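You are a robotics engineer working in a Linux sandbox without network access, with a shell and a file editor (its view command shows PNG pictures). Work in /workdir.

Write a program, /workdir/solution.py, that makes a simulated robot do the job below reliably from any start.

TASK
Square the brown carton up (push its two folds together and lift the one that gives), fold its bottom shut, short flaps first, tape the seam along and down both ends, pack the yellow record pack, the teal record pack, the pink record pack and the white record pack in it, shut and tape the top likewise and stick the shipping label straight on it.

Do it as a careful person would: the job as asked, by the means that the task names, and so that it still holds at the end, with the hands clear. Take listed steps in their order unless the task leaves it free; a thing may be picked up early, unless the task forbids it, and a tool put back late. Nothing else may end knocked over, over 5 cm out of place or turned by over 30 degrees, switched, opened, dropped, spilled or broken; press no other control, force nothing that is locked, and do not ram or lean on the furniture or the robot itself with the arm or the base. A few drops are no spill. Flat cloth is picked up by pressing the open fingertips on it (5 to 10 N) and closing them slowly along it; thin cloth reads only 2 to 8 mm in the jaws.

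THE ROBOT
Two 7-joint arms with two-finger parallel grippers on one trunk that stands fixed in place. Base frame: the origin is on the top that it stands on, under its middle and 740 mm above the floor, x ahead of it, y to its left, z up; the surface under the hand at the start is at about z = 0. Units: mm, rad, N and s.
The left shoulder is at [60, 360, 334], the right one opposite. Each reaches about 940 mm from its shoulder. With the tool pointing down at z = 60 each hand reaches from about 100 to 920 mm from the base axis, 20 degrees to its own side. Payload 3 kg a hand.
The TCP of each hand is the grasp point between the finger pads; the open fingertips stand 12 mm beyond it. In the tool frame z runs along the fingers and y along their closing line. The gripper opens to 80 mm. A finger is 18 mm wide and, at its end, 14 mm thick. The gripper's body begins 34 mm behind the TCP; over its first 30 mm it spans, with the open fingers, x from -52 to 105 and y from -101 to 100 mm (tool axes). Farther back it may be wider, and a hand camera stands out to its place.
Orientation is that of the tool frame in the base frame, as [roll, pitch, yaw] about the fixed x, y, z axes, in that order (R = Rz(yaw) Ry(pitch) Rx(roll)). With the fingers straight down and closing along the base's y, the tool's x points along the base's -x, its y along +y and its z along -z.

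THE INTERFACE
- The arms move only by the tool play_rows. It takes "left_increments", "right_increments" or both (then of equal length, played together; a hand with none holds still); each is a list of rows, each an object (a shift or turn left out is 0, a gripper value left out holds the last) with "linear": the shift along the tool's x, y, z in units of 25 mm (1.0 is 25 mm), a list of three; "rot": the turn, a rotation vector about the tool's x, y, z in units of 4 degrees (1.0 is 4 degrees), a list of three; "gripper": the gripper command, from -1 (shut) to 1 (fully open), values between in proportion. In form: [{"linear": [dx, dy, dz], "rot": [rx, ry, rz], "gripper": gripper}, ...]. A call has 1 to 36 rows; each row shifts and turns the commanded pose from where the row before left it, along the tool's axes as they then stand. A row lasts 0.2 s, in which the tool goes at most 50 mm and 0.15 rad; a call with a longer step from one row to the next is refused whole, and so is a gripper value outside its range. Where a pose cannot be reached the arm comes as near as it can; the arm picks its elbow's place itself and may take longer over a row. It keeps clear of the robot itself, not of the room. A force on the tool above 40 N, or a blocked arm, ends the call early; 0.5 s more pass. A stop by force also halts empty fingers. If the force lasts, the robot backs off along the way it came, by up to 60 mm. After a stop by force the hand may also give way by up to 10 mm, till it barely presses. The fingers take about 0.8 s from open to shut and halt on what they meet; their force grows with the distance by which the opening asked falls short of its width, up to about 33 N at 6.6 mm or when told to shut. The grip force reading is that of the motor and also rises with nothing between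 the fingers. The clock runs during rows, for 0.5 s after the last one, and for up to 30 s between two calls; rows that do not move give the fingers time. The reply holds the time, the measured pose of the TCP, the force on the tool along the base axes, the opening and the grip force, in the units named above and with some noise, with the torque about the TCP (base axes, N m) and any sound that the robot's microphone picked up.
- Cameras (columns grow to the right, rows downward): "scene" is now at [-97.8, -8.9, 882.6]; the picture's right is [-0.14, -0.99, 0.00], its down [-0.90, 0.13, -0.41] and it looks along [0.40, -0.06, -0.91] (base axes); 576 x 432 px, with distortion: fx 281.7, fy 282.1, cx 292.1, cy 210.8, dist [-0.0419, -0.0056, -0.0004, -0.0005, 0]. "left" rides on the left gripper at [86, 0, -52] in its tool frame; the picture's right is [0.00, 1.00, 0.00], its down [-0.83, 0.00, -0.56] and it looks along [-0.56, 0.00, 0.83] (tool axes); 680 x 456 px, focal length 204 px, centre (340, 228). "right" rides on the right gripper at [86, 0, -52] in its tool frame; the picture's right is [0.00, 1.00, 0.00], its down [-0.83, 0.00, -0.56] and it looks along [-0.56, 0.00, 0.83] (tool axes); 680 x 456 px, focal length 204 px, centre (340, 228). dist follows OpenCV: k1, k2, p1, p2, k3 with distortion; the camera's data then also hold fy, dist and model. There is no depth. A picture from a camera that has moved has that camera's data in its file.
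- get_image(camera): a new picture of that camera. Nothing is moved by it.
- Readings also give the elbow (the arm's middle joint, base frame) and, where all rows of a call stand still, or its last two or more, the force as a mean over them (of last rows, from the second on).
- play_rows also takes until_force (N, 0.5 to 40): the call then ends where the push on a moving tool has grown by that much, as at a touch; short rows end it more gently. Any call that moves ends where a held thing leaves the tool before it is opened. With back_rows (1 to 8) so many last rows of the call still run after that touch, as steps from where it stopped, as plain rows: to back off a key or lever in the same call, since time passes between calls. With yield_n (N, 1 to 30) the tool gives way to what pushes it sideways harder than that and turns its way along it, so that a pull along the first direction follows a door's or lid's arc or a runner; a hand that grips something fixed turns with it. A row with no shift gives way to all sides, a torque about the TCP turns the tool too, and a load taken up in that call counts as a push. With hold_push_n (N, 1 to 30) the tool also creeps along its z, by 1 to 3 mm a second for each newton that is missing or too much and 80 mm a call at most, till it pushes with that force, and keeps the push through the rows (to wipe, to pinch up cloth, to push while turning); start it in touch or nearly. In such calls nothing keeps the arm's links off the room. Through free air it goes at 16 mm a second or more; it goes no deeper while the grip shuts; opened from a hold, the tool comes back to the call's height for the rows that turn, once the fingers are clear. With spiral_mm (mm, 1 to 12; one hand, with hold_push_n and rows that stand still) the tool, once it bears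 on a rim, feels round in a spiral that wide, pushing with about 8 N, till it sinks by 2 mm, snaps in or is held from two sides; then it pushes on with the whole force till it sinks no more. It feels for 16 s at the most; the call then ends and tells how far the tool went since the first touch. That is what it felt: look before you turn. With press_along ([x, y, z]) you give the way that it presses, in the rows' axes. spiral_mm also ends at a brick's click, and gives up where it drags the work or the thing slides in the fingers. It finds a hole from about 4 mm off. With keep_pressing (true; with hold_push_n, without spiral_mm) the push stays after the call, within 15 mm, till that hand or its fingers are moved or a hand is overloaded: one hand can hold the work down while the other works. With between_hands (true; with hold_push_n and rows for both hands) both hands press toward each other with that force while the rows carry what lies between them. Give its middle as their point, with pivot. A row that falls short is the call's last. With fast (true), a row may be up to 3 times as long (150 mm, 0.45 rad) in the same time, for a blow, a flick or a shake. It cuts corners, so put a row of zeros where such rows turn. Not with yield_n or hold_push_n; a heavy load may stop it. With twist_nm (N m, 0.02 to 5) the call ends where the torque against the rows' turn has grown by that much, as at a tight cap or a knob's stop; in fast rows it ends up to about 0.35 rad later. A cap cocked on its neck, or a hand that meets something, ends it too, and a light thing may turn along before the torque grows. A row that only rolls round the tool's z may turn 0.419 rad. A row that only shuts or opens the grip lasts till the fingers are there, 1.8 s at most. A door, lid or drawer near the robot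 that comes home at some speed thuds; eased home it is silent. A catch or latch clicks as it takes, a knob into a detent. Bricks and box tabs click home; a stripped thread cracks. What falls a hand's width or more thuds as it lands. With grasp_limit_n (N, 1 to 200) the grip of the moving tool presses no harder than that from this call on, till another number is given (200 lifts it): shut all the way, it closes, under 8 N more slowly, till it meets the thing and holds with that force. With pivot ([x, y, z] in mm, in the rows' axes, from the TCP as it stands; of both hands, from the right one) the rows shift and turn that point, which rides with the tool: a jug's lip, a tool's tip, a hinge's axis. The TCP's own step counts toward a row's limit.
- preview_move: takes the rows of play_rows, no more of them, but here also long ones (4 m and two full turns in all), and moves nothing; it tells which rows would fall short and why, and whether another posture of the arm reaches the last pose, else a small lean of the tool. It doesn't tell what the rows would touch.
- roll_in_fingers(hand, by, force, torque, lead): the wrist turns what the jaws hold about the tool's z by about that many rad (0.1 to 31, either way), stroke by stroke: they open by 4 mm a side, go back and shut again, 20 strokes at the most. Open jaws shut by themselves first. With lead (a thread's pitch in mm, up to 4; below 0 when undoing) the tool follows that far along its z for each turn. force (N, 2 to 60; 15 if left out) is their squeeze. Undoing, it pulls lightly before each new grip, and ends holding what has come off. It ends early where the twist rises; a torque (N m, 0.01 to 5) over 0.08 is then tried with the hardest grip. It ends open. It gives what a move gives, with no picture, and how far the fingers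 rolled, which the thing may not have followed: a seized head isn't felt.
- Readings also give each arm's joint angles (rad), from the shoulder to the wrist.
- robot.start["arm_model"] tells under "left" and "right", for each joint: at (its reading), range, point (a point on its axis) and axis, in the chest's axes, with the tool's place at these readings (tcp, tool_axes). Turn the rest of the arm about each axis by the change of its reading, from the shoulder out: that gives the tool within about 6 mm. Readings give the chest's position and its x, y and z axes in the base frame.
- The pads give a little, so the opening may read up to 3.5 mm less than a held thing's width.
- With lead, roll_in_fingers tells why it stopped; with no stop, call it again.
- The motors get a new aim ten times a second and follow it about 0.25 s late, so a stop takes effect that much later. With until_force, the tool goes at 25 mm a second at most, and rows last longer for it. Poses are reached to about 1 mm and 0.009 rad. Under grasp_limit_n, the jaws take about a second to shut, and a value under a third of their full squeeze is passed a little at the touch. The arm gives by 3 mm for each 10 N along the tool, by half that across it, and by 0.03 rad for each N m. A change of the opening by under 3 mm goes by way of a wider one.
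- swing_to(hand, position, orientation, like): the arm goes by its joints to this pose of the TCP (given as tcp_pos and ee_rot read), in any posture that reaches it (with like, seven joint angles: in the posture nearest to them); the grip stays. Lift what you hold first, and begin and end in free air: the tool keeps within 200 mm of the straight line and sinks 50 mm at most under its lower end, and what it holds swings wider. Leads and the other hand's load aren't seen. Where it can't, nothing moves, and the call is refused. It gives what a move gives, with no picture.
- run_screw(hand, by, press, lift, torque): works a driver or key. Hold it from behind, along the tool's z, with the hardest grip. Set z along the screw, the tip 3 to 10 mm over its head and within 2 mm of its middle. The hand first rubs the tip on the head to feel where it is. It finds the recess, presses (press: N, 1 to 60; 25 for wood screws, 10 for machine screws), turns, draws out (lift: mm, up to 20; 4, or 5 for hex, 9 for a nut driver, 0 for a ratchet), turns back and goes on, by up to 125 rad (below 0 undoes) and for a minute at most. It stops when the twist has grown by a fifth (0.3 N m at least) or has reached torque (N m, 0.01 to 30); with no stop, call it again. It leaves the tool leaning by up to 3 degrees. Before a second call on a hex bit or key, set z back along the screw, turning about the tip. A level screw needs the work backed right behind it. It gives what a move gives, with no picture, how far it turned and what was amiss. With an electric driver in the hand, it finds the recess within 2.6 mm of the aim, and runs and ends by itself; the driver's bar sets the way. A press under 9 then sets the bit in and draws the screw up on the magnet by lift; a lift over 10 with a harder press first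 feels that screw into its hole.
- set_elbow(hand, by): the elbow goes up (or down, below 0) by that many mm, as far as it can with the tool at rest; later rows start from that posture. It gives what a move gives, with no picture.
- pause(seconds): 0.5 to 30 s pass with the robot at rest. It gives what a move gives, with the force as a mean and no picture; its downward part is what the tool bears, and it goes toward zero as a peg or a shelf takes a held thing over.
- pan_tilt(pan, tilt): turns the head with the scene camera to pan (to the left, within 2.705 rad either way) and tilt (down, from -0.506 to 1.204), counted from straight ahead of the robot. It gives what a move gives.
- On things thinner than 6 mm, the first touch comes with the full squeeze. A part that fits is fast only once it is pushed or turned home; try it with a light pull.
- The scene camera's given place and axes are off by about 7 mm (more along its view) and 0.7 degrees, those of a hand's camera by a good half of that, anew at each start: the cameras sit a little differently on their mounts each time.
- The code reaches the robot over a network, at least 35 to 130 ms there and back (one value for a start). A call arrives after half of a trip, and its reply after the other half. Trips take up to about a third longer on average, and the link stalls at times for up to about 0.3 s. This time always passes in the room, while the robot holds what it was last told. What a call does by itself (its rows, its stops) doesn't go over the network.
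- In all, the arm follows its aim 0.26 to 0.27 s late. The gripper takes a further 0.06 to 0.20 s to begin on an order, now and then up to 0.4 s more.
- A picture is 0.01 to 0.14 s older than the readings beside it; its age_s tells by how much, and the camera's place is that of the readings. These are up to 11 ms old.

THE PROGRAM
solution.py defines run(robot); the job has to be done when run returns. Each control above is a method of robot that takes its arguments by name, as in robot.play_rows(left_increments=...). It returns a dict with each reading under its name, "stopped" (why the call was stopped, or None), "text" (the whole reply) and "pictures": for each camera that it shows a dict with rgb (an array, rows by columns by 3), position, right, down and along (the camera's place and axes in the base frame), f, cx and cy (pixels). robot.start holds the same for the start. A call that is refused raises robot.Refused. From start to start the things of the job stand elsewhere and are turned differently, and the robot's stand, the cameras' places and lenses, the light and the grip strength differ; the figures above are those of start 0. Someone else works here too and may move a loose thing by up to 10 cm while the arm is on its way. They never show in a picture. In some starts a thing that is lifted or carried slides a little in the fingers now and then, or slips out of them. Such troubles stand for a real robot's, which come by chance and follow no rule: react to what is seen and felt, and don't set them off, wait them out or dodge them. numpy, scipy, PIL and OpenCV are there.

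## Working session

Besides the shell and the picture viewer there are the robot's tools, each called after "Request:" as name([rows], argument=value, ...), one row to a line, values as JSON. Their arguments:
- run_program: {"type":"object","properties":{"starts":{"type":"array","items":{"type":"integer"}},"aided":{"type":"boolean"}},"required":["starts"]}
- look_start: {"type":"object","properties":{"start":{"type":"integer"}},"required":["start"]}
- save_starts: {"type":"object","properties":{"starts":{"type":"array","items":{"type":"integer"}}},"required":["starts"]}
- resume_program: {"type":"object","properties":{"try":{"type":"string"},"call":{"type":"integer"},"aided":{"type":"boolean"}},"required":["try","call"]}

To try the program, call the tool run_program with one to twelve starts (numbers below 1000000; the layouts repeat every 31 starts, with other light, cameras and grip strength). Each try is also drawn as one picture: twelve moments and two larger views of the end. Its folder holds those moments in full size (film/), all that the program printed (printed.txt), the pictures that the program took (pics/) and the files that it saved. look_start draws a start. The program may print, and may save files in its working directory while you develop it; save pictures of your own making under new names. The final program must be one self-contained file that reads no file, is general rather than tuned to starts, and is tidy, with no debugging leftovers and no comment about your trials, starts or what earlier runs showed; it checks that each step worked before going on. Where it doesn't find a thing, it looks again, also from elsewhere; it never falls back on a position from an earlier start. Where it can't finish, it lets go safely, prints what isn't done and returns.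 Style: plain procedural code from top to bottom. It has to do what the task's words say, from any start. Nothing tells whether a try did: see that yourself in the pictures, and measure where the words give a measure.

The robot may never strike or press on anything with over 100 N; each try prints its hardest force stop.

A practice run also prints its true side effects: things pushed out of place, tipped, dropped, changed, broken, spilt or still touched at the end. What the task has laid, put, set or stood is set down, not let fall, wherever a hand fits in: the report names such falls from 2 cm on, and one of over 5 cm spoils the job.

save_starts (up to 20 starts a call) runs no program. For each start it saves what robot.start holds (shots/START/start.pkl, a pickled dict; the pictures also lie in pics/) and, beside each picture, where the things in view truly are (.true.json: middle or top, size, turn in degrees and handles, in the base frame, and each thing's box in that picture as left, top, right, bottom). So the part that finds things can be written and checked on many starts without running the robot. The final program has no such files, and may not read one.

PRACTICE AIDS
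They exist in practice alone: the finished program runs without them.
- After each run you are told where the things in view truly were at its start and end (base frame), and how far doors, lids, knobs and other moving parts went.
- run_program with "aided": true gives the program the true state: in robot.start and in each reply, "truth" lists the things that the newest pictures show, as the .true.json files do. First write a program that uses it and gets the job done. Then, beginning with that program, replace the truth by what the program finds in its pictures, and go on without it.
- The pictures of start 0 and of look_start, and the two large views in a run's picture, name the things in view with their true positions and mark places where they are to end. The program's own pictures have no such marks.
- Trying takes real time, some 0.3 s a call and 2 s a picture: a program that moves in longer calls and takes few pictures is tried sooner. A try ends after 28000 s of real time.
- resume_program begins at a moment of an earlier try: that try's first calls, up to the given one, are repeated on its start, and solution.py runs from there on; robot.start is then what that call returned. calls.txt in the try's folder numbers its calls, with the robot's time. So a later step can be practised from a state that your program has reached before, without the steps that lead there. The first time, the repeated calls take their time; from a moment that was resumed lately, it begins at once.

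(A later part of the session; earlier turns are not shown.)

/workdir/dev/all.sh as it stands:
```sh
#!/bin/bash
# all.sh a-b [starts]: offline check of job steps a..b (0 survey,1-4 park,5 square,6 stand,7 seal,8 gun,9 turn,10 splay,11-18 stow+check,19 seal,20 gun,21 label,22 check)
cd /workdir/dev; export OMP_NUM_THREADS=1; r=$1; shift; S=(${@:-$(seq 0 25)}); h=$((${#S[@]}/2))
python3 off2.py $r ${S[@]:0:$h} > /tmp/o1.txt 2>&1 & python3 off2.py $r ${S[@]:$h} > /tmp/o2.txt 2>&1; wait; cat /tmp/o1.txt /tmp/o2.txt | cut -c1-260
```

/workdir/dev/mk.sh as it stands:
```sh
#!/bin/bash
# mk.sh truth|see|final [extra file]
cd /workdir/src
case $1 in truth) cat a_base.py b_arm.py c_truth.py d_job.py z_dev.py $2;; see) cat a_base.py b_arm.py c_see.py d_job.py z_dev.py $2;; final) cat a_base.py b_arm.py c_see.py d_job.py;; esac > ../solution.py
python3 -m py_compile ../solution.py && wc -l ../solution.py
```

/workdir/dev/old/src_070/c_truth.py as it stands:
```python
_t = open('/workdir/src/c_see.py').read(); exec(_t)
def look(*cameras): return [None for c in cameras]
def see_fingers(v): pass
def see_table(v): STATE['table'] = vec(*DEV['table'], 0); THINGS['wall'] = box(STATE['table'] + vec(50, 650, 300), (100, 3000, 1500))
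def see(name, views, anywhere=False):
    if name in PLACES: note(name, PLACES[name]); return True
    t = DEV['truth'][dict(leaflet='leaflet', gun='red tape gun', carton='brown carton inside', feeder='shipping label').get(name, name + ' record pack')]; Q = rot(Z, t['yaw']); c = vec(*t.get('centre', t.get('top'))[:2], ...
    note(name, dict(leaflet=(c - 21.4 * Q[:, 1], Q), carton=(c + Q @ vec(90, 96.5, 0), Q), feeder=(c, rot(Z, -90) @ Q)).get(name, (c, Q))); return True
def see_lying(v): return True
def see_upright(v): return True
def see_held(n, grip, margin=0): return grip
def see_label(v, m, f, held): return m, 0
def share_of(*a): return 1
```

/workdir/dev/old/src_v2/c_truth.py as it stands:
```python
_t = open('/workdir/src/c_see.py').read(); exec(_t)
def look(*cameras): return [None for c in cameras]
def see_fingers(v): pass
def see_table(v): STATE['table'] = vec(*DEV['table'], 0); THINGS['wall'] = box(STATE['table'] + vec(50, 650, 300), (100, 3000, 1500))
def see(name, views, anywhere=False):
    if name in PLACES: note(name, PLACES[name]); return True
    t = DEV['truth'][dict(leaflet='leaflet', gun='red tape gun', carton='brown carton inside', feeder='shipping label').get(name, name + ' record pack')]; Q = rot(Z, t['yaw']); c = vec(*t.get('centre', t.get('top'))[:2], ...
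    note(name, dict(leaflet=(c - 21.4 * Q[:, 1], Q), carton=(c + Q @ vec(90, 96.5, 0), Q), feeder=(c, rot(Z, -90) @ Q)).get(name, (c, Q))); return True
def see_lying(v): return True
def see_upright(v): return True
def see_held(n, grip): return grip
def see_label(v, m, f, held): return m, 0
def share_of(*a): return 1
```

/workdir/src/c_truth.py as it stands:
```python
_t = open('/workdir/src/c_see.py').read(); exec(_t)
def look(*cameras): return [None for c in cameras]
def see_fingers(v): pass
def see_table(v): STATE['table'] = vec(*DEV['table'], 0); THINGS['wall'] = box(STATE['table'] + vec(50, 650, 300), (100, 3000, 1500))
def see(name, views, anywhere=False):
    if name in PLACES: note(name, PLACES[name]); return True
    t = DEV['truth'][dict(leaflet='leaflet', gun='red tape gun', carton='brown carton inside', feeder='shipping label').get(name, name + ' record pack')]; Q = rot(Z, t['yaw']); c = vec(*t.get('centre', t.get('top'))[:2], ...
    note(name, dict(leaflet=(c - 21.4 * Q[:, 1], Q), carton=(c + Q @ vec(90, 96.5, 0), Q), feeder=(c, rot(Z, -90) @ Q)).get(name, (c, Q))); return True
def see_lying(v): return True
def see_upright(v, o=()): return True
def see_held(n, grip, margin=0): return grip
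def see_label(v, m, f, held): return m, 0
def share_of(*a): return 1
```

```bash
cd /workdir; cat src/b_arm.py
```

```text
# ---------------------------------------------------------------- the arms: postures and swings

LOWEST = vec(-2.862, -1.728, -2.862, 0.105, -2.862, -0.576, -3.648)
HIGHEST = vec(2.862, 1.728, 2.862, 3.037, 2.862, 3.124, 2.077)
EASY = vec(0, 0, 0, 2.3, 0, 1.2, -0.8)
ASIDE = {L: vec(-2.1, 0.25, 0.7, 1.9, -0.2, 1.1, -0.6), R: vec(0.15, -0.3, -1.6, 2.1, -0.3, 1.1, -0.6)}
SHOULDER = {L: vec(60, 360, 334), R: vec(60, -360, 334)}
SIGN = {L: -1, R: 1}
UPPER_ARM, FOREARM, WRIST = vec(82.5, 0, 316), vec(-82.5, 0, 384), vec(-88, 0, 207)
FIXED = [box((0, 0, 450), (50, 50, 900)), box((0, 0, 25), (110, 110, 50)), box((0, 0, 75), (190, 46, 30)),
         box((300, -150, -20), (900, 1600, 40))]  # the head's post, its foot, its bracket and the table


def ball_rows(*strings):
    """Balls (link, x, y, z, radius) from strings of them (link, first centre, last centre, radius, count)."""
    return np.array([(link, *centre, radius) for link, first, last, radius, count in strings
                     for centre in np.linspace(first, last, count)])


BODY = ball_rows(
    (6, (0, 47, 3), (0, 56, -30), 9, 3), (6, (0, -47, 3), (0, -56, -30), 9, 3),
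    (6, (0, -82, -54), (0, 82, -54), 21, 7), (6, (0, -80, -90), (0, 80, -90), 22, 5), (6, (0, 0, -85), 0, 32, 1),
    (6, (-36, 0, -65), 0, 21, 1), (6, (93, 0, -66), 0, 20, 1), (6, (60, 0, -87), 0, 8, 1),
    (6, (-45, 45, -138), 0, 24, 1), (6, (0, 0, -135), (0, 0, -255), 46, 4),
    (4, (0, -5, 0), (0, 75, 0), 50, 3), (4, (0, 85, -50), (0, 60, -160), 32, 3),
    (4, (0, 0, -200), (0, 0, -310), 56, 3), (3, (0, -55, 0), (0, 55, 0), 58, 3),
    (2, (0, 0, 250), (0, 0, 90), 58, 3), (0, (0, -65, 0), (0, 65, 0), 60, 3), (0, (0, 0, -100), (0, 0, -300), 62, 4))
AT_PALM, AT_WRIST, AT_FOREARM, AT_UPPER_ARM, AT_SHOULDER, AT_BASE = 6, 27, 30, 39, 42, 45  # where parts begin in BODY


def about_z(angle):
    c, s, o = np.cos(angle), np.sin(angle), np.zeros_like(angle)
    return np.stack([c, -s, o, s, c, o, o, o, o + 1], -1).reshape(np.shape(angle) + (3, 3))


def about_y(angle):
    c, s, o = np.cos(angle), np.sin(angle), np.zeros_like(angle)
    return np.stack([c, o, s, o, o + 1, o, -s, o, c], -1).reshape(np.shape(angle) + (3, 3))


def links(hand, q):
    """Origins and axes of the seven links in the postures q; the last link is the tool."""
    axes = [np.eye(3)]
    for k in range(7):
        axes.append(axes[-1] @ (about_y(q[..., k]) if k % 2 else about_z(SIGN[hand] * q[..., k])))
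    elbow = SHOULDER[hand] + axes[3] @ UPPER_ARM
    wrist = elbow + axes[4] @ FOREARM
    shoulder = np.broadcast_to(SHOULDER[hand], elbow.shape)
    origins = [shoulder, shoulder, shoulder, elbow, wrist, wrist, wrist + axes[6] @ WRIST]
    return np.stack(origins, -2), np.stack(axes[1:], -3)


def tool(hand, q):
    origins, axes = links(hand, q)
    return origins[..., 6, :], axes[..., 6, :, :]


def balls(hand, q, body=BODY):
    origins, axes = links(hand, q)
    k = body[:, 0].astype(int)
    return origins[..., k, :] + (axes[..., k, :, :] @ body[:, 1:4, None])[..., 0], body[:, 4]


def postures(hand, pose):
    """Postures, all somewhat different, that put the tool in this pose."""
    q7 = np.linspace(LOWEST[6], HIGHEST[6], 230)
    flange = pose[1] @ about_z(-SIGN[hand] * q7)
    back = np.einsum('nji,nj->ni', flange, SHOULDER[hand] - pose[0] + flange @ WRIST)
    a, b = length(UPPER_ARM), length(FOREARM)
    found = []
    with np.errstate(invalid='ignore'):
        q4 = np.arccos((length(back) ** 2 - a * a - b * b) / (2 * a * b)) + np.arccos(UPPER_ARM @ FOREARM / (a * b))
        folded = -FOREARM - about_y(-q4) @ UPPER_ARM
        for wrist_side in (1, -1):
            q6 = wrist_side * np.arccos(folded[:, 2] / length(back[:, ::2])) - np.arctan2(back[:, 0], back[:, 2])
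            q6 = wrapped(q6 - 1.3, 2 * np.pi) + 1.3
            turned = np.einsum('nij,nj->ni', about_y(q6), back)
            q5 = wrapped(np.arctan2(0, folded[:, 0]) - np.arctan2(turned[:, 1], turned[:, 0]), 2 * np.pi)
            upper = flange @ about_y(-q6) @ about_z(-q5) @ about_y(-q4)
            for side in (1, -1):
                q1 = np.arctan2(side * upper[:, 1, 2], side * upper[:, 0, 2])
                q2 = side * np.arccos(np.clip(upper[:, 2, 2], -1, 1))
                q3 = np.arctan2(side * upper[:, 2, 1], -side * upper[:, 2, 0])
                found.append(np.stack([SIGN[hand] * q1, q2, SIGN[hand] * q3, q4, SIGN[hand] * q5, q6, q7], 1))
    found = np.vstack(found)
    kept = np.empty((0, 7))
    for q in found[((found > LOWEST + 0.02) & (found < HIGHEST - 0.02)).all(1)]:
        if (np.abs(kept - q).max(1) > 0.12).all():
            kept = np.vstack([kept, q])
    return kept


def trace(hand, starts, way):
    """The postures (step, start, joint) through which the arm follows the way, moving its joints the least."""
    result = [np.atleast_2d(starts)]
    for p, wanted in in_step({hand: way}, 25, 0.12)[hand][1:]:
        q = result[-1]
        for _ in range(3):
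            origins, axes = links(hand, q)
            spins = np.where(np.arange(7)[:, None] % 2, axes[..., 1], SIGN[hand] * axes[..., 2])
            jacobian = np.concatenate([np.cross(spins, origins[:, 6:] - origins) / 1000, spins], -1)
            error = np.hstack([(p - origins[:, 6]) / 1000, np.cross(axes[:, 6], wanted, axis=-2).sum(-1) / 2])
            normal = jacobian.swapaxes(1, 2) @ jacobian + 1e-5 * np.eye(6)
            q = q + (jacobian @ np.linalg.solve(normal, error[..., None]))[..., 0]
        result.append(q)
    return np.array(result)


def room():
    return FIXED + list(THINGS.values())


def strain(hand, traced, work=(), alone=False):
    """For each start of a trace, how near it comes to joint limits and to things (1 is about touching).

    The hand and wrist may enter the boxes in work.  If alone, the other arm counts only with its base.
    """
    slack = np.minimum(traced - LOWEST, HIGHEST - traced).min((0, 2)).clip(-1)
    slack[np.abs(np.diff(traced, axis=0, prepend=traced[:1])).max((0, 2)) > 0.5] = -1
    beside = slack.clip(-0.2) + np.abs(traced[0] - traced[0, :, None]).max(-1)  # the arm may take a neighbour's course
    slack = np.minimum(slack, beside.min(1))
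    c, r = balls(hand, traced)
    c2, r2 = balls(other(hand), joints(other(hand)), BODY[AT_BASE if alone else AT_PALM:])

    def nearest(first, last, blocks):
        return [gap(c[..., first:last, :], r[first:last], block).min((0, 2)) for block in blocks]

    def from_mate(first, last):
        return [apart(c[..., first:last, :], r[first:last], c2, r2).min(0)]

    palm = np.min(nearest(AT_PALM, AT_WRIST, room()) + from_mate(AT_PALM, AT_WRIST), 0)
    arm = np.min(nearest(AT_WRIST, AT_BASE, room()) + from_mate(AT_WRIST, AT_BASE)
                 + nearest(AT_FOREARM + 3, AT_BASE, work), 0)
    own = apart(c[..., :AT_FOREARM, :], r[:AT_FOREARM], c[..., AT_UPPER_ARM:, :], r[AT_UPPER_ARM:]).min(0)
    inward = (SIGN[hand] * (links(hand, traced)[0][..., 3, 1] - SHOULDER[hand][1])).max(0)
    stretch = 0.55 - traced[..., 3].min(0).clip(0)
    return (np.exp(-palm / 3) + np.exp(-slack / 0.04) + np.exp(-arm / 12) + np.exp(-own / 12) + np.exp(stretch / 0.08)
            + ((inward - 60).clip(0) / 400) ** 2 + 0.03 * length(traced[0] - EASY))


def ranked(hand, way, work=(), alone=False):
    """(strain, posture) for the postures in which the way can be begun, the best one first."""
    starts = postures(hand, way[0])
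    if not len(starts):
        return [(np.inf, None)]
    costs = strain(hand, trace(hand, starts, way), work, alone) + 0.02 * length(starts - joints(hand))
    slant = np.abs(starts[:, 1])  # with the upper arm upright or low, a swing leaves the posture to chance
    costs += 0.2 * (slant < 0.15) + 0.1 * (slant - 0.9).clip(0)
    return [(costs[k], starts[k]) for k in np.argsort(costs)]


def clearance(hand, q, blocks):
    """How much room the arm and its load have in the postures q."""
    load = np.insert(LOAD.get(hand, np.empty((0, 4))), 0, 6, axis=1)
    c, r = balls(hand, q, np.vstack([load, BODY]))
    near, far, end = (len(load) + k for k in (AT_FOREARM, AT_UPPER_ARM, AT_SHOULDER))
    gaps = [gap(c[..., :end, :], r[:end], block).min(-1) for block in blocks]
    gaps.append(apart(c[..., :end, :], r[:end], *balls(other(hand), joints(other(hand)))) - 30)
    gaps.append(apart(c[..., :near, :], r[:near], c[..., far:, :], r[far:]) - 15)
    return np.min(gaps + [100 * q[..., 3] - 40], 0)


def detour(hand, before, tries, after, blocks):
    """For each of the postures tried, how bad it is to pass through it between two others.

    A load might fall, so its way should be short and low.  A swing may miss an awkward posture.
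    """
    q = np.vstack([np.linspace(before, tries, 5), np.linspace(tries, after, 5)])
    p, axes = tool(hand, q)
    p = p + axes @ LOAD.get(hand, np.zeros((1, 4)))[:, :3].mean(0)
    way = (length(np.diff(p, axis=0)) * (1 + p[1:, :, 2] / 300)).sum(0) * (1 if hand in LOAD else 0.4)
    awkward = ((0.45 - np.minimum(tries - LOWEST, HIGHEST - tries)).clip(0) ** 2).sum(1) * 10
    awkward += (np.abs(tries[:, 1]) - 0.7).clip(0) + np.exp(-clearance(hand, tries, blocks) / 40)
    return way + 80 * (length(tries - before) ** 2 + length(tries - after) ** 2) + 500 * awkward


def route(hand, goal, blocks, seed):
    """Postures from the present one to the goal, with free straight moves of the joints between them."""
    start = joints(hand)
    ends = clearance(hand, np.array([start, goal]), blocks) - 3
    random = np.random.default_rng(seed)

    def reach(a, b):
        q = np.linspace(a, b, int(np.abs(b - a).max() / 0.07) + 2)
        need = np.minimum(ends[0] + 25 * length(q - start), ends[1] + 25 * length(q - goal)).clip(max=35)
        for k in range(0, len(q), 12):
            tight = clearance(hand, q[k:k + 12], blocks) < need[k:k + 12]
            if tight.any():
                return q[:k + np.argmax(tight)], False
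        return q, True

    def shortened(path):
        short = [start]
        while len(path) > 1:
            path = path[next(k for k in range(len(path) - 1, 0, -1) if k == 1 or reach(path[0], path[k])[1]):]
            short.append(path[0])
        return short

    def grow(tree, q):
        branch = min(tree, key=lambda path: np.sum((path[-1] - q) ** 2))
        free, arrived = reach(branch[-1], q)
        tree += [branch + [k] for k in (free if arrived else free[:-2])[:0:-8][::-1]]
        return arrived

    def eased(path):
        path = [start] + [q for a, b in zip(path, path[1:])
                          for q in np.linspace(a, b, int(length(b - a) / 1.6) + 2)[1:]]
        for scatter in np.linspace(0.25, 0.05, 16 if hand in LOAD else 6):
            for k in range(1, len(path) - 1):
                before, now, after = path[k - 1:k + 2]
                tries = np.vstack([now, random.normal(now, scatter, (80, 7))])
                path[k] = next((tries[n] for n in np.argsort(detour(hand, before, tries, after, blocks))[:5]
                                if n == 0 or reach(tries[n], before)[1] and reach(tries[n], after)[1]), now)
        return path

    if reach(start, goal)[1]:
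        return eased([start, goal])
    trees, found = [[[start]], [[goal]]], []
    for k in range(500):
        scatter = random.normal(0, min(0.3 + k / 60, 1.1), 7)
        grow(trees[k % 2], np.clip(start + (goal - start) * random.uniform() + scatter, LOWEST + 0.2, HIGHEST - 0.2))
        if grow(trees[1 - k % 2], trees[k % 2][-1][-1]):
            found.append(shortened(trees[0][-1] + trees[1][-1][-2::-1]))
            trees = [[[start]], [[goal]]]
        if found and k + 10 * len(found) > 50:
            break
    if not found:
        raise Trouble('there is no free way for the %s arm' % hand)
    return eased(min(found, key=lambda path: length(np.diff(path, axis=0)).sum()))


def legs(hand, a, b):
    """The move from posture a to b, cut into swings in which the tool keeps near to a straight line."""
    p = tool(hand, np.linspace(a, b, 20))[0]
    if length(p - np.linspace(p[0], p[-1], 20)).max() < 160 and p[:, 2].min() > min(p[0, 2], p[-1, 2]) - 35:
        return [b]
    return legs(hand, a, (a + b) / 2) + legs(hand, (a + b) / 2, b)


def swing(hand, q, blocks, halvings=2):
    """Swings the arm into a posture and tells whether it got there.  A refused swing is halved, or done by rows."""
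    pose = tool(hand, q)
    try:
        stopped = command('swing_to', hand=hand, position=pose[0].tolist(), like=q.tolist(),
                          orientation=Rotation.from_matrix(pose[1]).as_euler('xyz').tolist())
    except STATE['robot'].Refused:
        way = list(zip(*tool(hand, np.linspace(joints(hand), q, 6))))
        traced = trace(hand, joints(hand), way)[:, 0]
        free = clearance(hand, traced, blocks)
        within = np.all((traced > LOWEST + 0.02) & (traced < HIGHEST - 0.02))
        if not (within and np.abs(traced[-1] - q).max() < 0.25 and free.min() > min(25, free[0] - 5, free[-1] - 5)):
            halves = (joints(hand) + q) / 2, q
            return halvings > 0 and all(swing(hand, half, blocks, halvings - 1) for half in halves)
        go(hand, *way[1:], stride=30, turn=0.1)
    else:
        if stopped:
            raise Trouble(stopped)
        AIM[hand] = pose if steps(pose, measured(hand), 6, 0.04) == 1 else measured(hand)
    return np.abs(joints(hand) - q).max() < 0.3


def travel(hand, goal, work=()):
    """Takes the arm to a posture, round everything that is in the way."""
    blocks = room() + list(work)
    if np.abs(joints(hand) - goal).max() < 0.02:
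        return
    for seed in range(3):
        path = route(hand, goal, blocks, seed)
        if all(swing(hand, q, blocks) for a, b in zip(path, path[1:]) for q in legs(hand, a, b)):
            return
    raise Trouble('the %s arm does not get into its posture' % hand)


def take_best(options, work):
    """Travels to the best of the options (strain, {hand: posture}, result) that can be reached; gives its result."""
    failed = []
    for cost, goals, result in sorted(options, key=lambda option: option[0]):
        if cost > 4 or len(failed) > 2:
            break
        if any(np.abs(goals[hand] - q).max() < 0.6 for hand, q in failed):
            continue
        try:
            for hand in sorted(goals, key=lambda hand: clearance(hand, goals[hand], []) < 10):
                travel(hand, goals[hand], work)
            return result
        except Slipped:
            raise
        except Trouble:
            failed.append((hand, goals[hand]))
    raise Trouble('no posture of the arms reaches there')


def hop(hand, *ways, work=(), alone=False):
    """Takes the arm to the beginning of the way that it can follow best, and tells which one that is."""
    return take_best([(cost, {hand: q}, k) for k, way in enumerate(ways)
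                      for cost, q in ranked(hand, way, work, alone)], work)


def hop_both(ways, work=()):
    """Takes both arms to the beginnings of their ways, in postures in which they keep clear of each other."""
    ways = in_step(ways)
    starts, costs, bodies = {}, {}, {}
    for hand in (L, R):
        good = ranked(hand, ways[hand], work, alone=True)
        if good[0][1] is None:
            raise Trouble('the %s arm does not reach there' % hand)
        good = good[:max(4, sum(cost < good[0][0] + 0.3 for cost, _ in good))]
        costs[hand], starts[hand] = zip(*good[::len(good) // 20 + 1])
        bodies[hand] = balls(hand, trace(hand, np.array(starts[hand]), ways[hand])[::2], BODY[AT_PALM:AT_SHOULDER])
    options = []
    for a, left in enumerate(starts[L]):
        gaps = apart(bodies[L][0][:, a, None], bodies[L][1], *bodies[R]).min(0)
        options += [(costs[L][a] + costs[R][b] + np.exp(-gaps[b] / 10), {L: left, R: right}, None)
                    for b, right in enumerate(starts[R])]
    take_best(options, work)
```

```bash
cat /tmp/all.txt | cut -c1-230; cd /workdir; cat src/a_base.py
```

```text
0 t994 cpu50 | shut.over:r-leaflet=4 shut.hold:r-leaflet=4
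4 t969 cpu51 | survey:r-wall=4
6 t946 cpu43 | survey:r-wall=6
7 t1010 cpu43 stand_up/carry/hop_both:c1.48 shut/hop_both:c1.03 | stand_up:r-leaflet=6 shut.over:r-leaflet=2 shut.hold:r-leaflet=2 shut.out:r-leaflet=4 shut.brace:r-leaflet=5 shut.rise:r-leaflet=4
11 t943 cpu49 | shut.over:r-leaflet=4 shut.hold:r-leaflet=4 shut.out:r-leaflet=5 shut.brace:r-leaflet=6 shut.rise:r-leaflet=5
12 t957 cpu45 | survey:r-wall=4 shut.over:r-leaflet=3 shut.hold:r-leaflet=3 shut.out:r-leaflet=4 shut.brace:r-leaflet=5 shut.rise:r-leaflet=4
13 t974 cpu53 | survey:l-wall=1
15 t951 cpu52 | take_label:r-gun=2
21 t953 cpu50 | shut.over:r-leaflet=5 shut.hold:r-leaflet=6 shut.out:r-leaflet=6 shut.rise:r-leaflet=6
23 t940 cpu43 take_label/hop:c1.41 | take_label:r-gun=0
24 t953 cpu52 | turn_over:r-feeder=5 splay:r-feeder=5

real	10m23.530s
user	19m31.062s
sys	0m40.273s
"""Squares the carton up, tapes its bottom, packs the four record packs, tapes its top and labels it.

Lengths are in mm and angles in degrees, but joint angles in rad.  A pose is a pair (position, axes),
and a way is a list of poses.
"""
import re
from contextlib import suppress
from functools import lru_cache

import cv2
import numpy as np
from scipy.linalg import block_diag
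from scipy.spatial.transform import Rotation

L, R, SCENE = 'left', 'right', 'scene'
X, Y, Z = np.eye(3)
PACKS = ('yellow', 'teal', 'pink', 'white')

STATE = {}   # the robot, its newest readings and what has been measured
AIM = {}     # hand -> its commanded pose
LOAD = {}    # hand -> balls (x, y, z, radius in the tool frame) round what it carries
PLACES = {}  # name -> the pose in which a loose thing was last seen or left
THINGS = {}  # name -> box round a thing that the arms have to keep clear of
HEARD = []   # sounds that the microphone has picked up


class Trouble(Exception):
    """A step did not work."""


class Unseen(Trouble):
    """A thing does not show in the pictures."""


class Slipped(Trouble):
    """What a hand held has left it."""


# ---------------------------------------------------------------- geometry

def vec(*numbers):
    return np.array(numbers, float)


def unit(v):
    return v / np.linalg.norm(v, axis=-1, keepdims=True)


def length(v):
    return np.linalg.norm(v, axis=-1)


def sin(angle):
    return np.sin(np.radians(angle))


def cos(angle):
    return np.cos(np.radians(angle))


def rot(axis, angle):
    return Rotation.from_rotvec(np.multiply.outer(np.radians(angle), axis)).as_matrix()


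def azimuth(v):
    return np.degrees(np.arctan2(v[1], v[0]))


def wrapped(angle, period=360):
    return (angle + period / 2) % period - period / 2


def frame(z, x):
    """Axes with this z, and with x as near to the given one as it can be."""
    z = unit(z)
    x = unit(x - z * (x @ z))
    return np.column_stack([x, np.cross(z, x), z])


def leaning(out, lean, camera):
    """Tool axes with the fingers down, the wrist leant toward out and the hand camera on the given side."""
    return frame(-Z * cos(lean) - out * sin(lean), camera)


def touching(point, normal, axes, opening=0):
    """The pose in which the fingertips, centred on the point, just touch the plane through it."""
    depth = 9 * abs(normal @ axes[:, 0]) + (opening / 2 + 14) * abs(normal @ axes[:, 1])
    return point - 12 * axes[:, 2] + depth * normal, axes


def viewing(eye, target, up):
    """The pose that puts the hand camera at eye, looking at the target."""
    view = frame(target - eye, up)
    axes = view @ rot(Y, 34.3)
    return eye - axes @ vec(86, 0, -52), axes


def box(centre, size, axes=np.eye(3)):
    return dict(centre=vec(*centre), half=vec(*size) / 2, axes=axes)


def gap(centres, radii, block):
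    """Distances from balls to a box."""
    d = np.abs((centres - block['centre']) @ block['axes']) - block['half']
    return length(np.maximum(d, 0)) + np.minimum(d.max(-1), 0) - radii


def apart(centres, radii, centres2, radii2):
    """The least distance between two sets of balls."""
    return (length(centres[..., :, None, :] - centres2[..., None, :, :]) - radii[:, None] - radii2).min((-1, -2))


def between(a, b, count):
    """So many poses, evenly spaced after a and ending with b."""
    turn = Rotation.from_matrix(a[1].T @ b[1]).as_rotvec()
    shares = np.arange(1, count + 1)[:, None] / count
    return list(zip(a[0] + shares * (b[0] - a[0]), a[1] @ Rotation.from_rotvec(shares * turn).as_matrix()))


def steps(a, b, stride, turn):
    """How many steps of at most stride mm and turn rad lead from pose a to pose b."""
    need = max(length(b[0] - a[0]) / stride, Rotation.from_matrix(a[1].T @ b[1]).magnitude() / turn)
    return max(1, int(np.ceil(need - 1e-6)))


def in_step(ways, stride=24, turn=0.11):
    """The hands' ways cut into short steps that they take together."""
    fine = {hand: way[:1] for hand, way in ways.items()}
    for poses in list(zip(*ways.values()))[1:]:
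        count = max(steps(fine[hand][-1], pose, stride, turn) for hand, pose in zip(ways, poses))
        for hand, pose in zip(ways, poses):
            fine[hand] += between(fine[hand][-1], pose, count)
    return fine


def both(poses):
    """A way for each hand, from a list of {hand: pose}."""
    return {hand: [pose[hand] for pose in poses] for hand in (L, R)}


def script(moves):
    """One way for each hand from a row of moves; a hand that a move leaves out holds still."""
    ways = {L: [], R: []}
    for move in moves:
        count = len(next(iter(move.values())))
        for hand in ways:
            ways[hand] += move.get(hand, ways[hand][-1:] * count)
    return ways


# ---------------------------------------------------------------- readings and straight moves

def other(hand):
    return L if hand == R else R


def measured(hand):
    now = STATE['readings']
    return vec(*now[hand + '_tcp_pos']), Rotation.from_euler('xyz', now[hand + '_ee_rot']).as_matrix()


def force(hand):
    now = STATE['readings']
    return vec(*now.get(hand + '_mean force', now[hand + '_ft_force']))


def width(hand):
    return STATE['readings'][hand + '_width']


def joints(hand):
    return vec(*STATE['readings'][hand + '_joint angles'])


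def command(name, **arguments):
    """Calls a control that moves the robot, and tells why it was stopped ('' if it was not)."""
    reply = STATE['readings'] = getattr(STATE['robot'], name)(**arguments)
    HEARD.extend(re.findall(r'\w+', reply.get('heard') or ''))
    stopped = reply['stopped'] or ''
    if stopped:
        AIM.update({hand: measured(hand) for hand in (L, R)})
    if LOAD and 'left the tool' in stopped:
        STATE.pop('held', None)
        LOAD.clear()
        raise Slipped('it slipped out of the fingers')
    return stopped


def rows(way, opening):
    result = []
    for (p, axes), (p2, axes2) in zip(way, way[1:]):
        turn = np.degrees(Rotation.from_matrix(axes.T @ axes2).as_rotvec())
        result.append({'linear': ((p2 - p) @ axes / 25).tolist(), 'rot': (turn / 4).tolist()})
        if opening is not None:
            result[-1]['gripper'] = opening / 40 - 1
    return result


def play(ways, grips=None, stride=45, turn=0.14, rest=0, retries=0, **options):
    """Moves the hands together along their ways, and then holds still for rest rows.

    After a stop by force it creeps on past that place, so many times.
    """
    ways = in_step({hand: [AIM[hand]] + way + way[-1:] * rest for hand, way in ways.items()}, stride, turn)
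    count = len(next(iter(ways.values())))
    for first in range(0, count - 1, 36):
        before = dict(AIM)
        part = {hand: way[first:first + 37] for hand, way in ways.items()}
        increments = {hand + '_increments': rows(way, (grips or {}).get(hand)) for hand, way in part.items()}
        stopped = command('play_rows', **increments, **options)
        if stopped and retries:
            row = re.search(r'row (\d+)', stopped)
            onward = min(first + (int(row[1]) - 1 if row else 36), count - 1)
            remaining = {hand: ways.get(hand, [before[hand]] * count)[onward:] for hand in (L, R)}
            play({hand: way[:3] for hand, way in remaining.items()}, grips, 1.5, turn, 0, retries - 1)
            return play({hand: way[3:] or way[-1:] for hand, way in remaining.items()},
                        grips, stride, turn, rest, retries - 1)
        if stopped:
            raise Trouble(stopped)
        for hand, way in part.items():
            AIM[hand] = (measured(hand)[0], way[-1][1]) if 'hold_push_n' in options else way[-1]
        for hand, way in part.items():
            if any(key.startswith(hand + ' hand out of reach') for key in STATE['readings']):
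                AIM[hand] = measured(hand)
                if steps(AIM[hand], way[-1], 12, 0.08) > 1:
                    raise Trouble('a pose is out of reach')


def go(hand, *poses, grip=None, **options):
    play({hand: list(poses) or [AIM[hand]]}, {hand: grip}, **options)


def moved(pose, shift):
    return pose[0] + shift, pose[1]


def shift(hand, by, **options):
    go(hand, moved(AIM[hand], by), **options)


def feel(shifts, newtons, stride=1.5):
    """Shifts the hands slowly until they meet something, and tells whether they did."""
    start = dict(AIM)
    ways = in_step({hand: [start[hand], moved(start[hand], by)] for hand, by in shifts.items()}, stride)
    stopped = command('play_rows', until_force=newtons,
                      **{hand + '_increments': rows(way, None) for hand, way in ways.items()})
    for hand, by in shifts.items():
        if not stopped:
            AIM[hand] = ways[hand][-1]
        elif "row's line" in stopped:
            AIM[hand] = moved(start[hand], unit(by) * ((measured(hand)[0] - start[hand][0]) @ unit(by)))
    return bool(stopped)


def bear_down(hand, newtons, weight=0):
    """Raises or lowers the hand till it presses down with that force, and tells by how much it did."""
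    start = AIM[hand][0]
    for _ in range(6):
        excess = force(hand)[2] + weight - newtons
        if abs(excess) < 1.5:
            return AIM[hand][0] - start
        shift(hand, Z * np.clip(excess / 2.5, -2.5, 2.5), stride=1.3, rest=3, retries=1)
    raise Trouble('the carton is not where the hand should press on it')


def slide(hand, pose, newtons, stride):
    """Slides the fingertips, pressed down with that force, to the pose's place on what they touch."""
    for _ in range(4):
        height = AIM[hand][0][2] + (AIM[hand][1] - pose[1])[2] @ vec(9 * np.sign(-pose[1][2, 0]), 0, 12)
        try:
            return go(hand, (vec(*pose[0][:2], height), pose[1]), stride=stride, turn=0.05, rest=2,
                      hold_push_n=newtons, press_along=unit(-(AIM[hand][1] + pose[1])[2]).tolist())
        except Trouble:
            continue
    raise Trouble('the fingertips do not slide on')


def settle(*hands):
    """Takes out what is left between the commanded poses and the measured ones."""
    ways = {hand: [AIM[hand]] for hand in hands}
    AIM.update({hand: measured(hand) for hand in hands})
    play(ways)
```

```bash
cd /workdir/dev; ./mk.sh see
```

```text
2075 ../solution.py
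```

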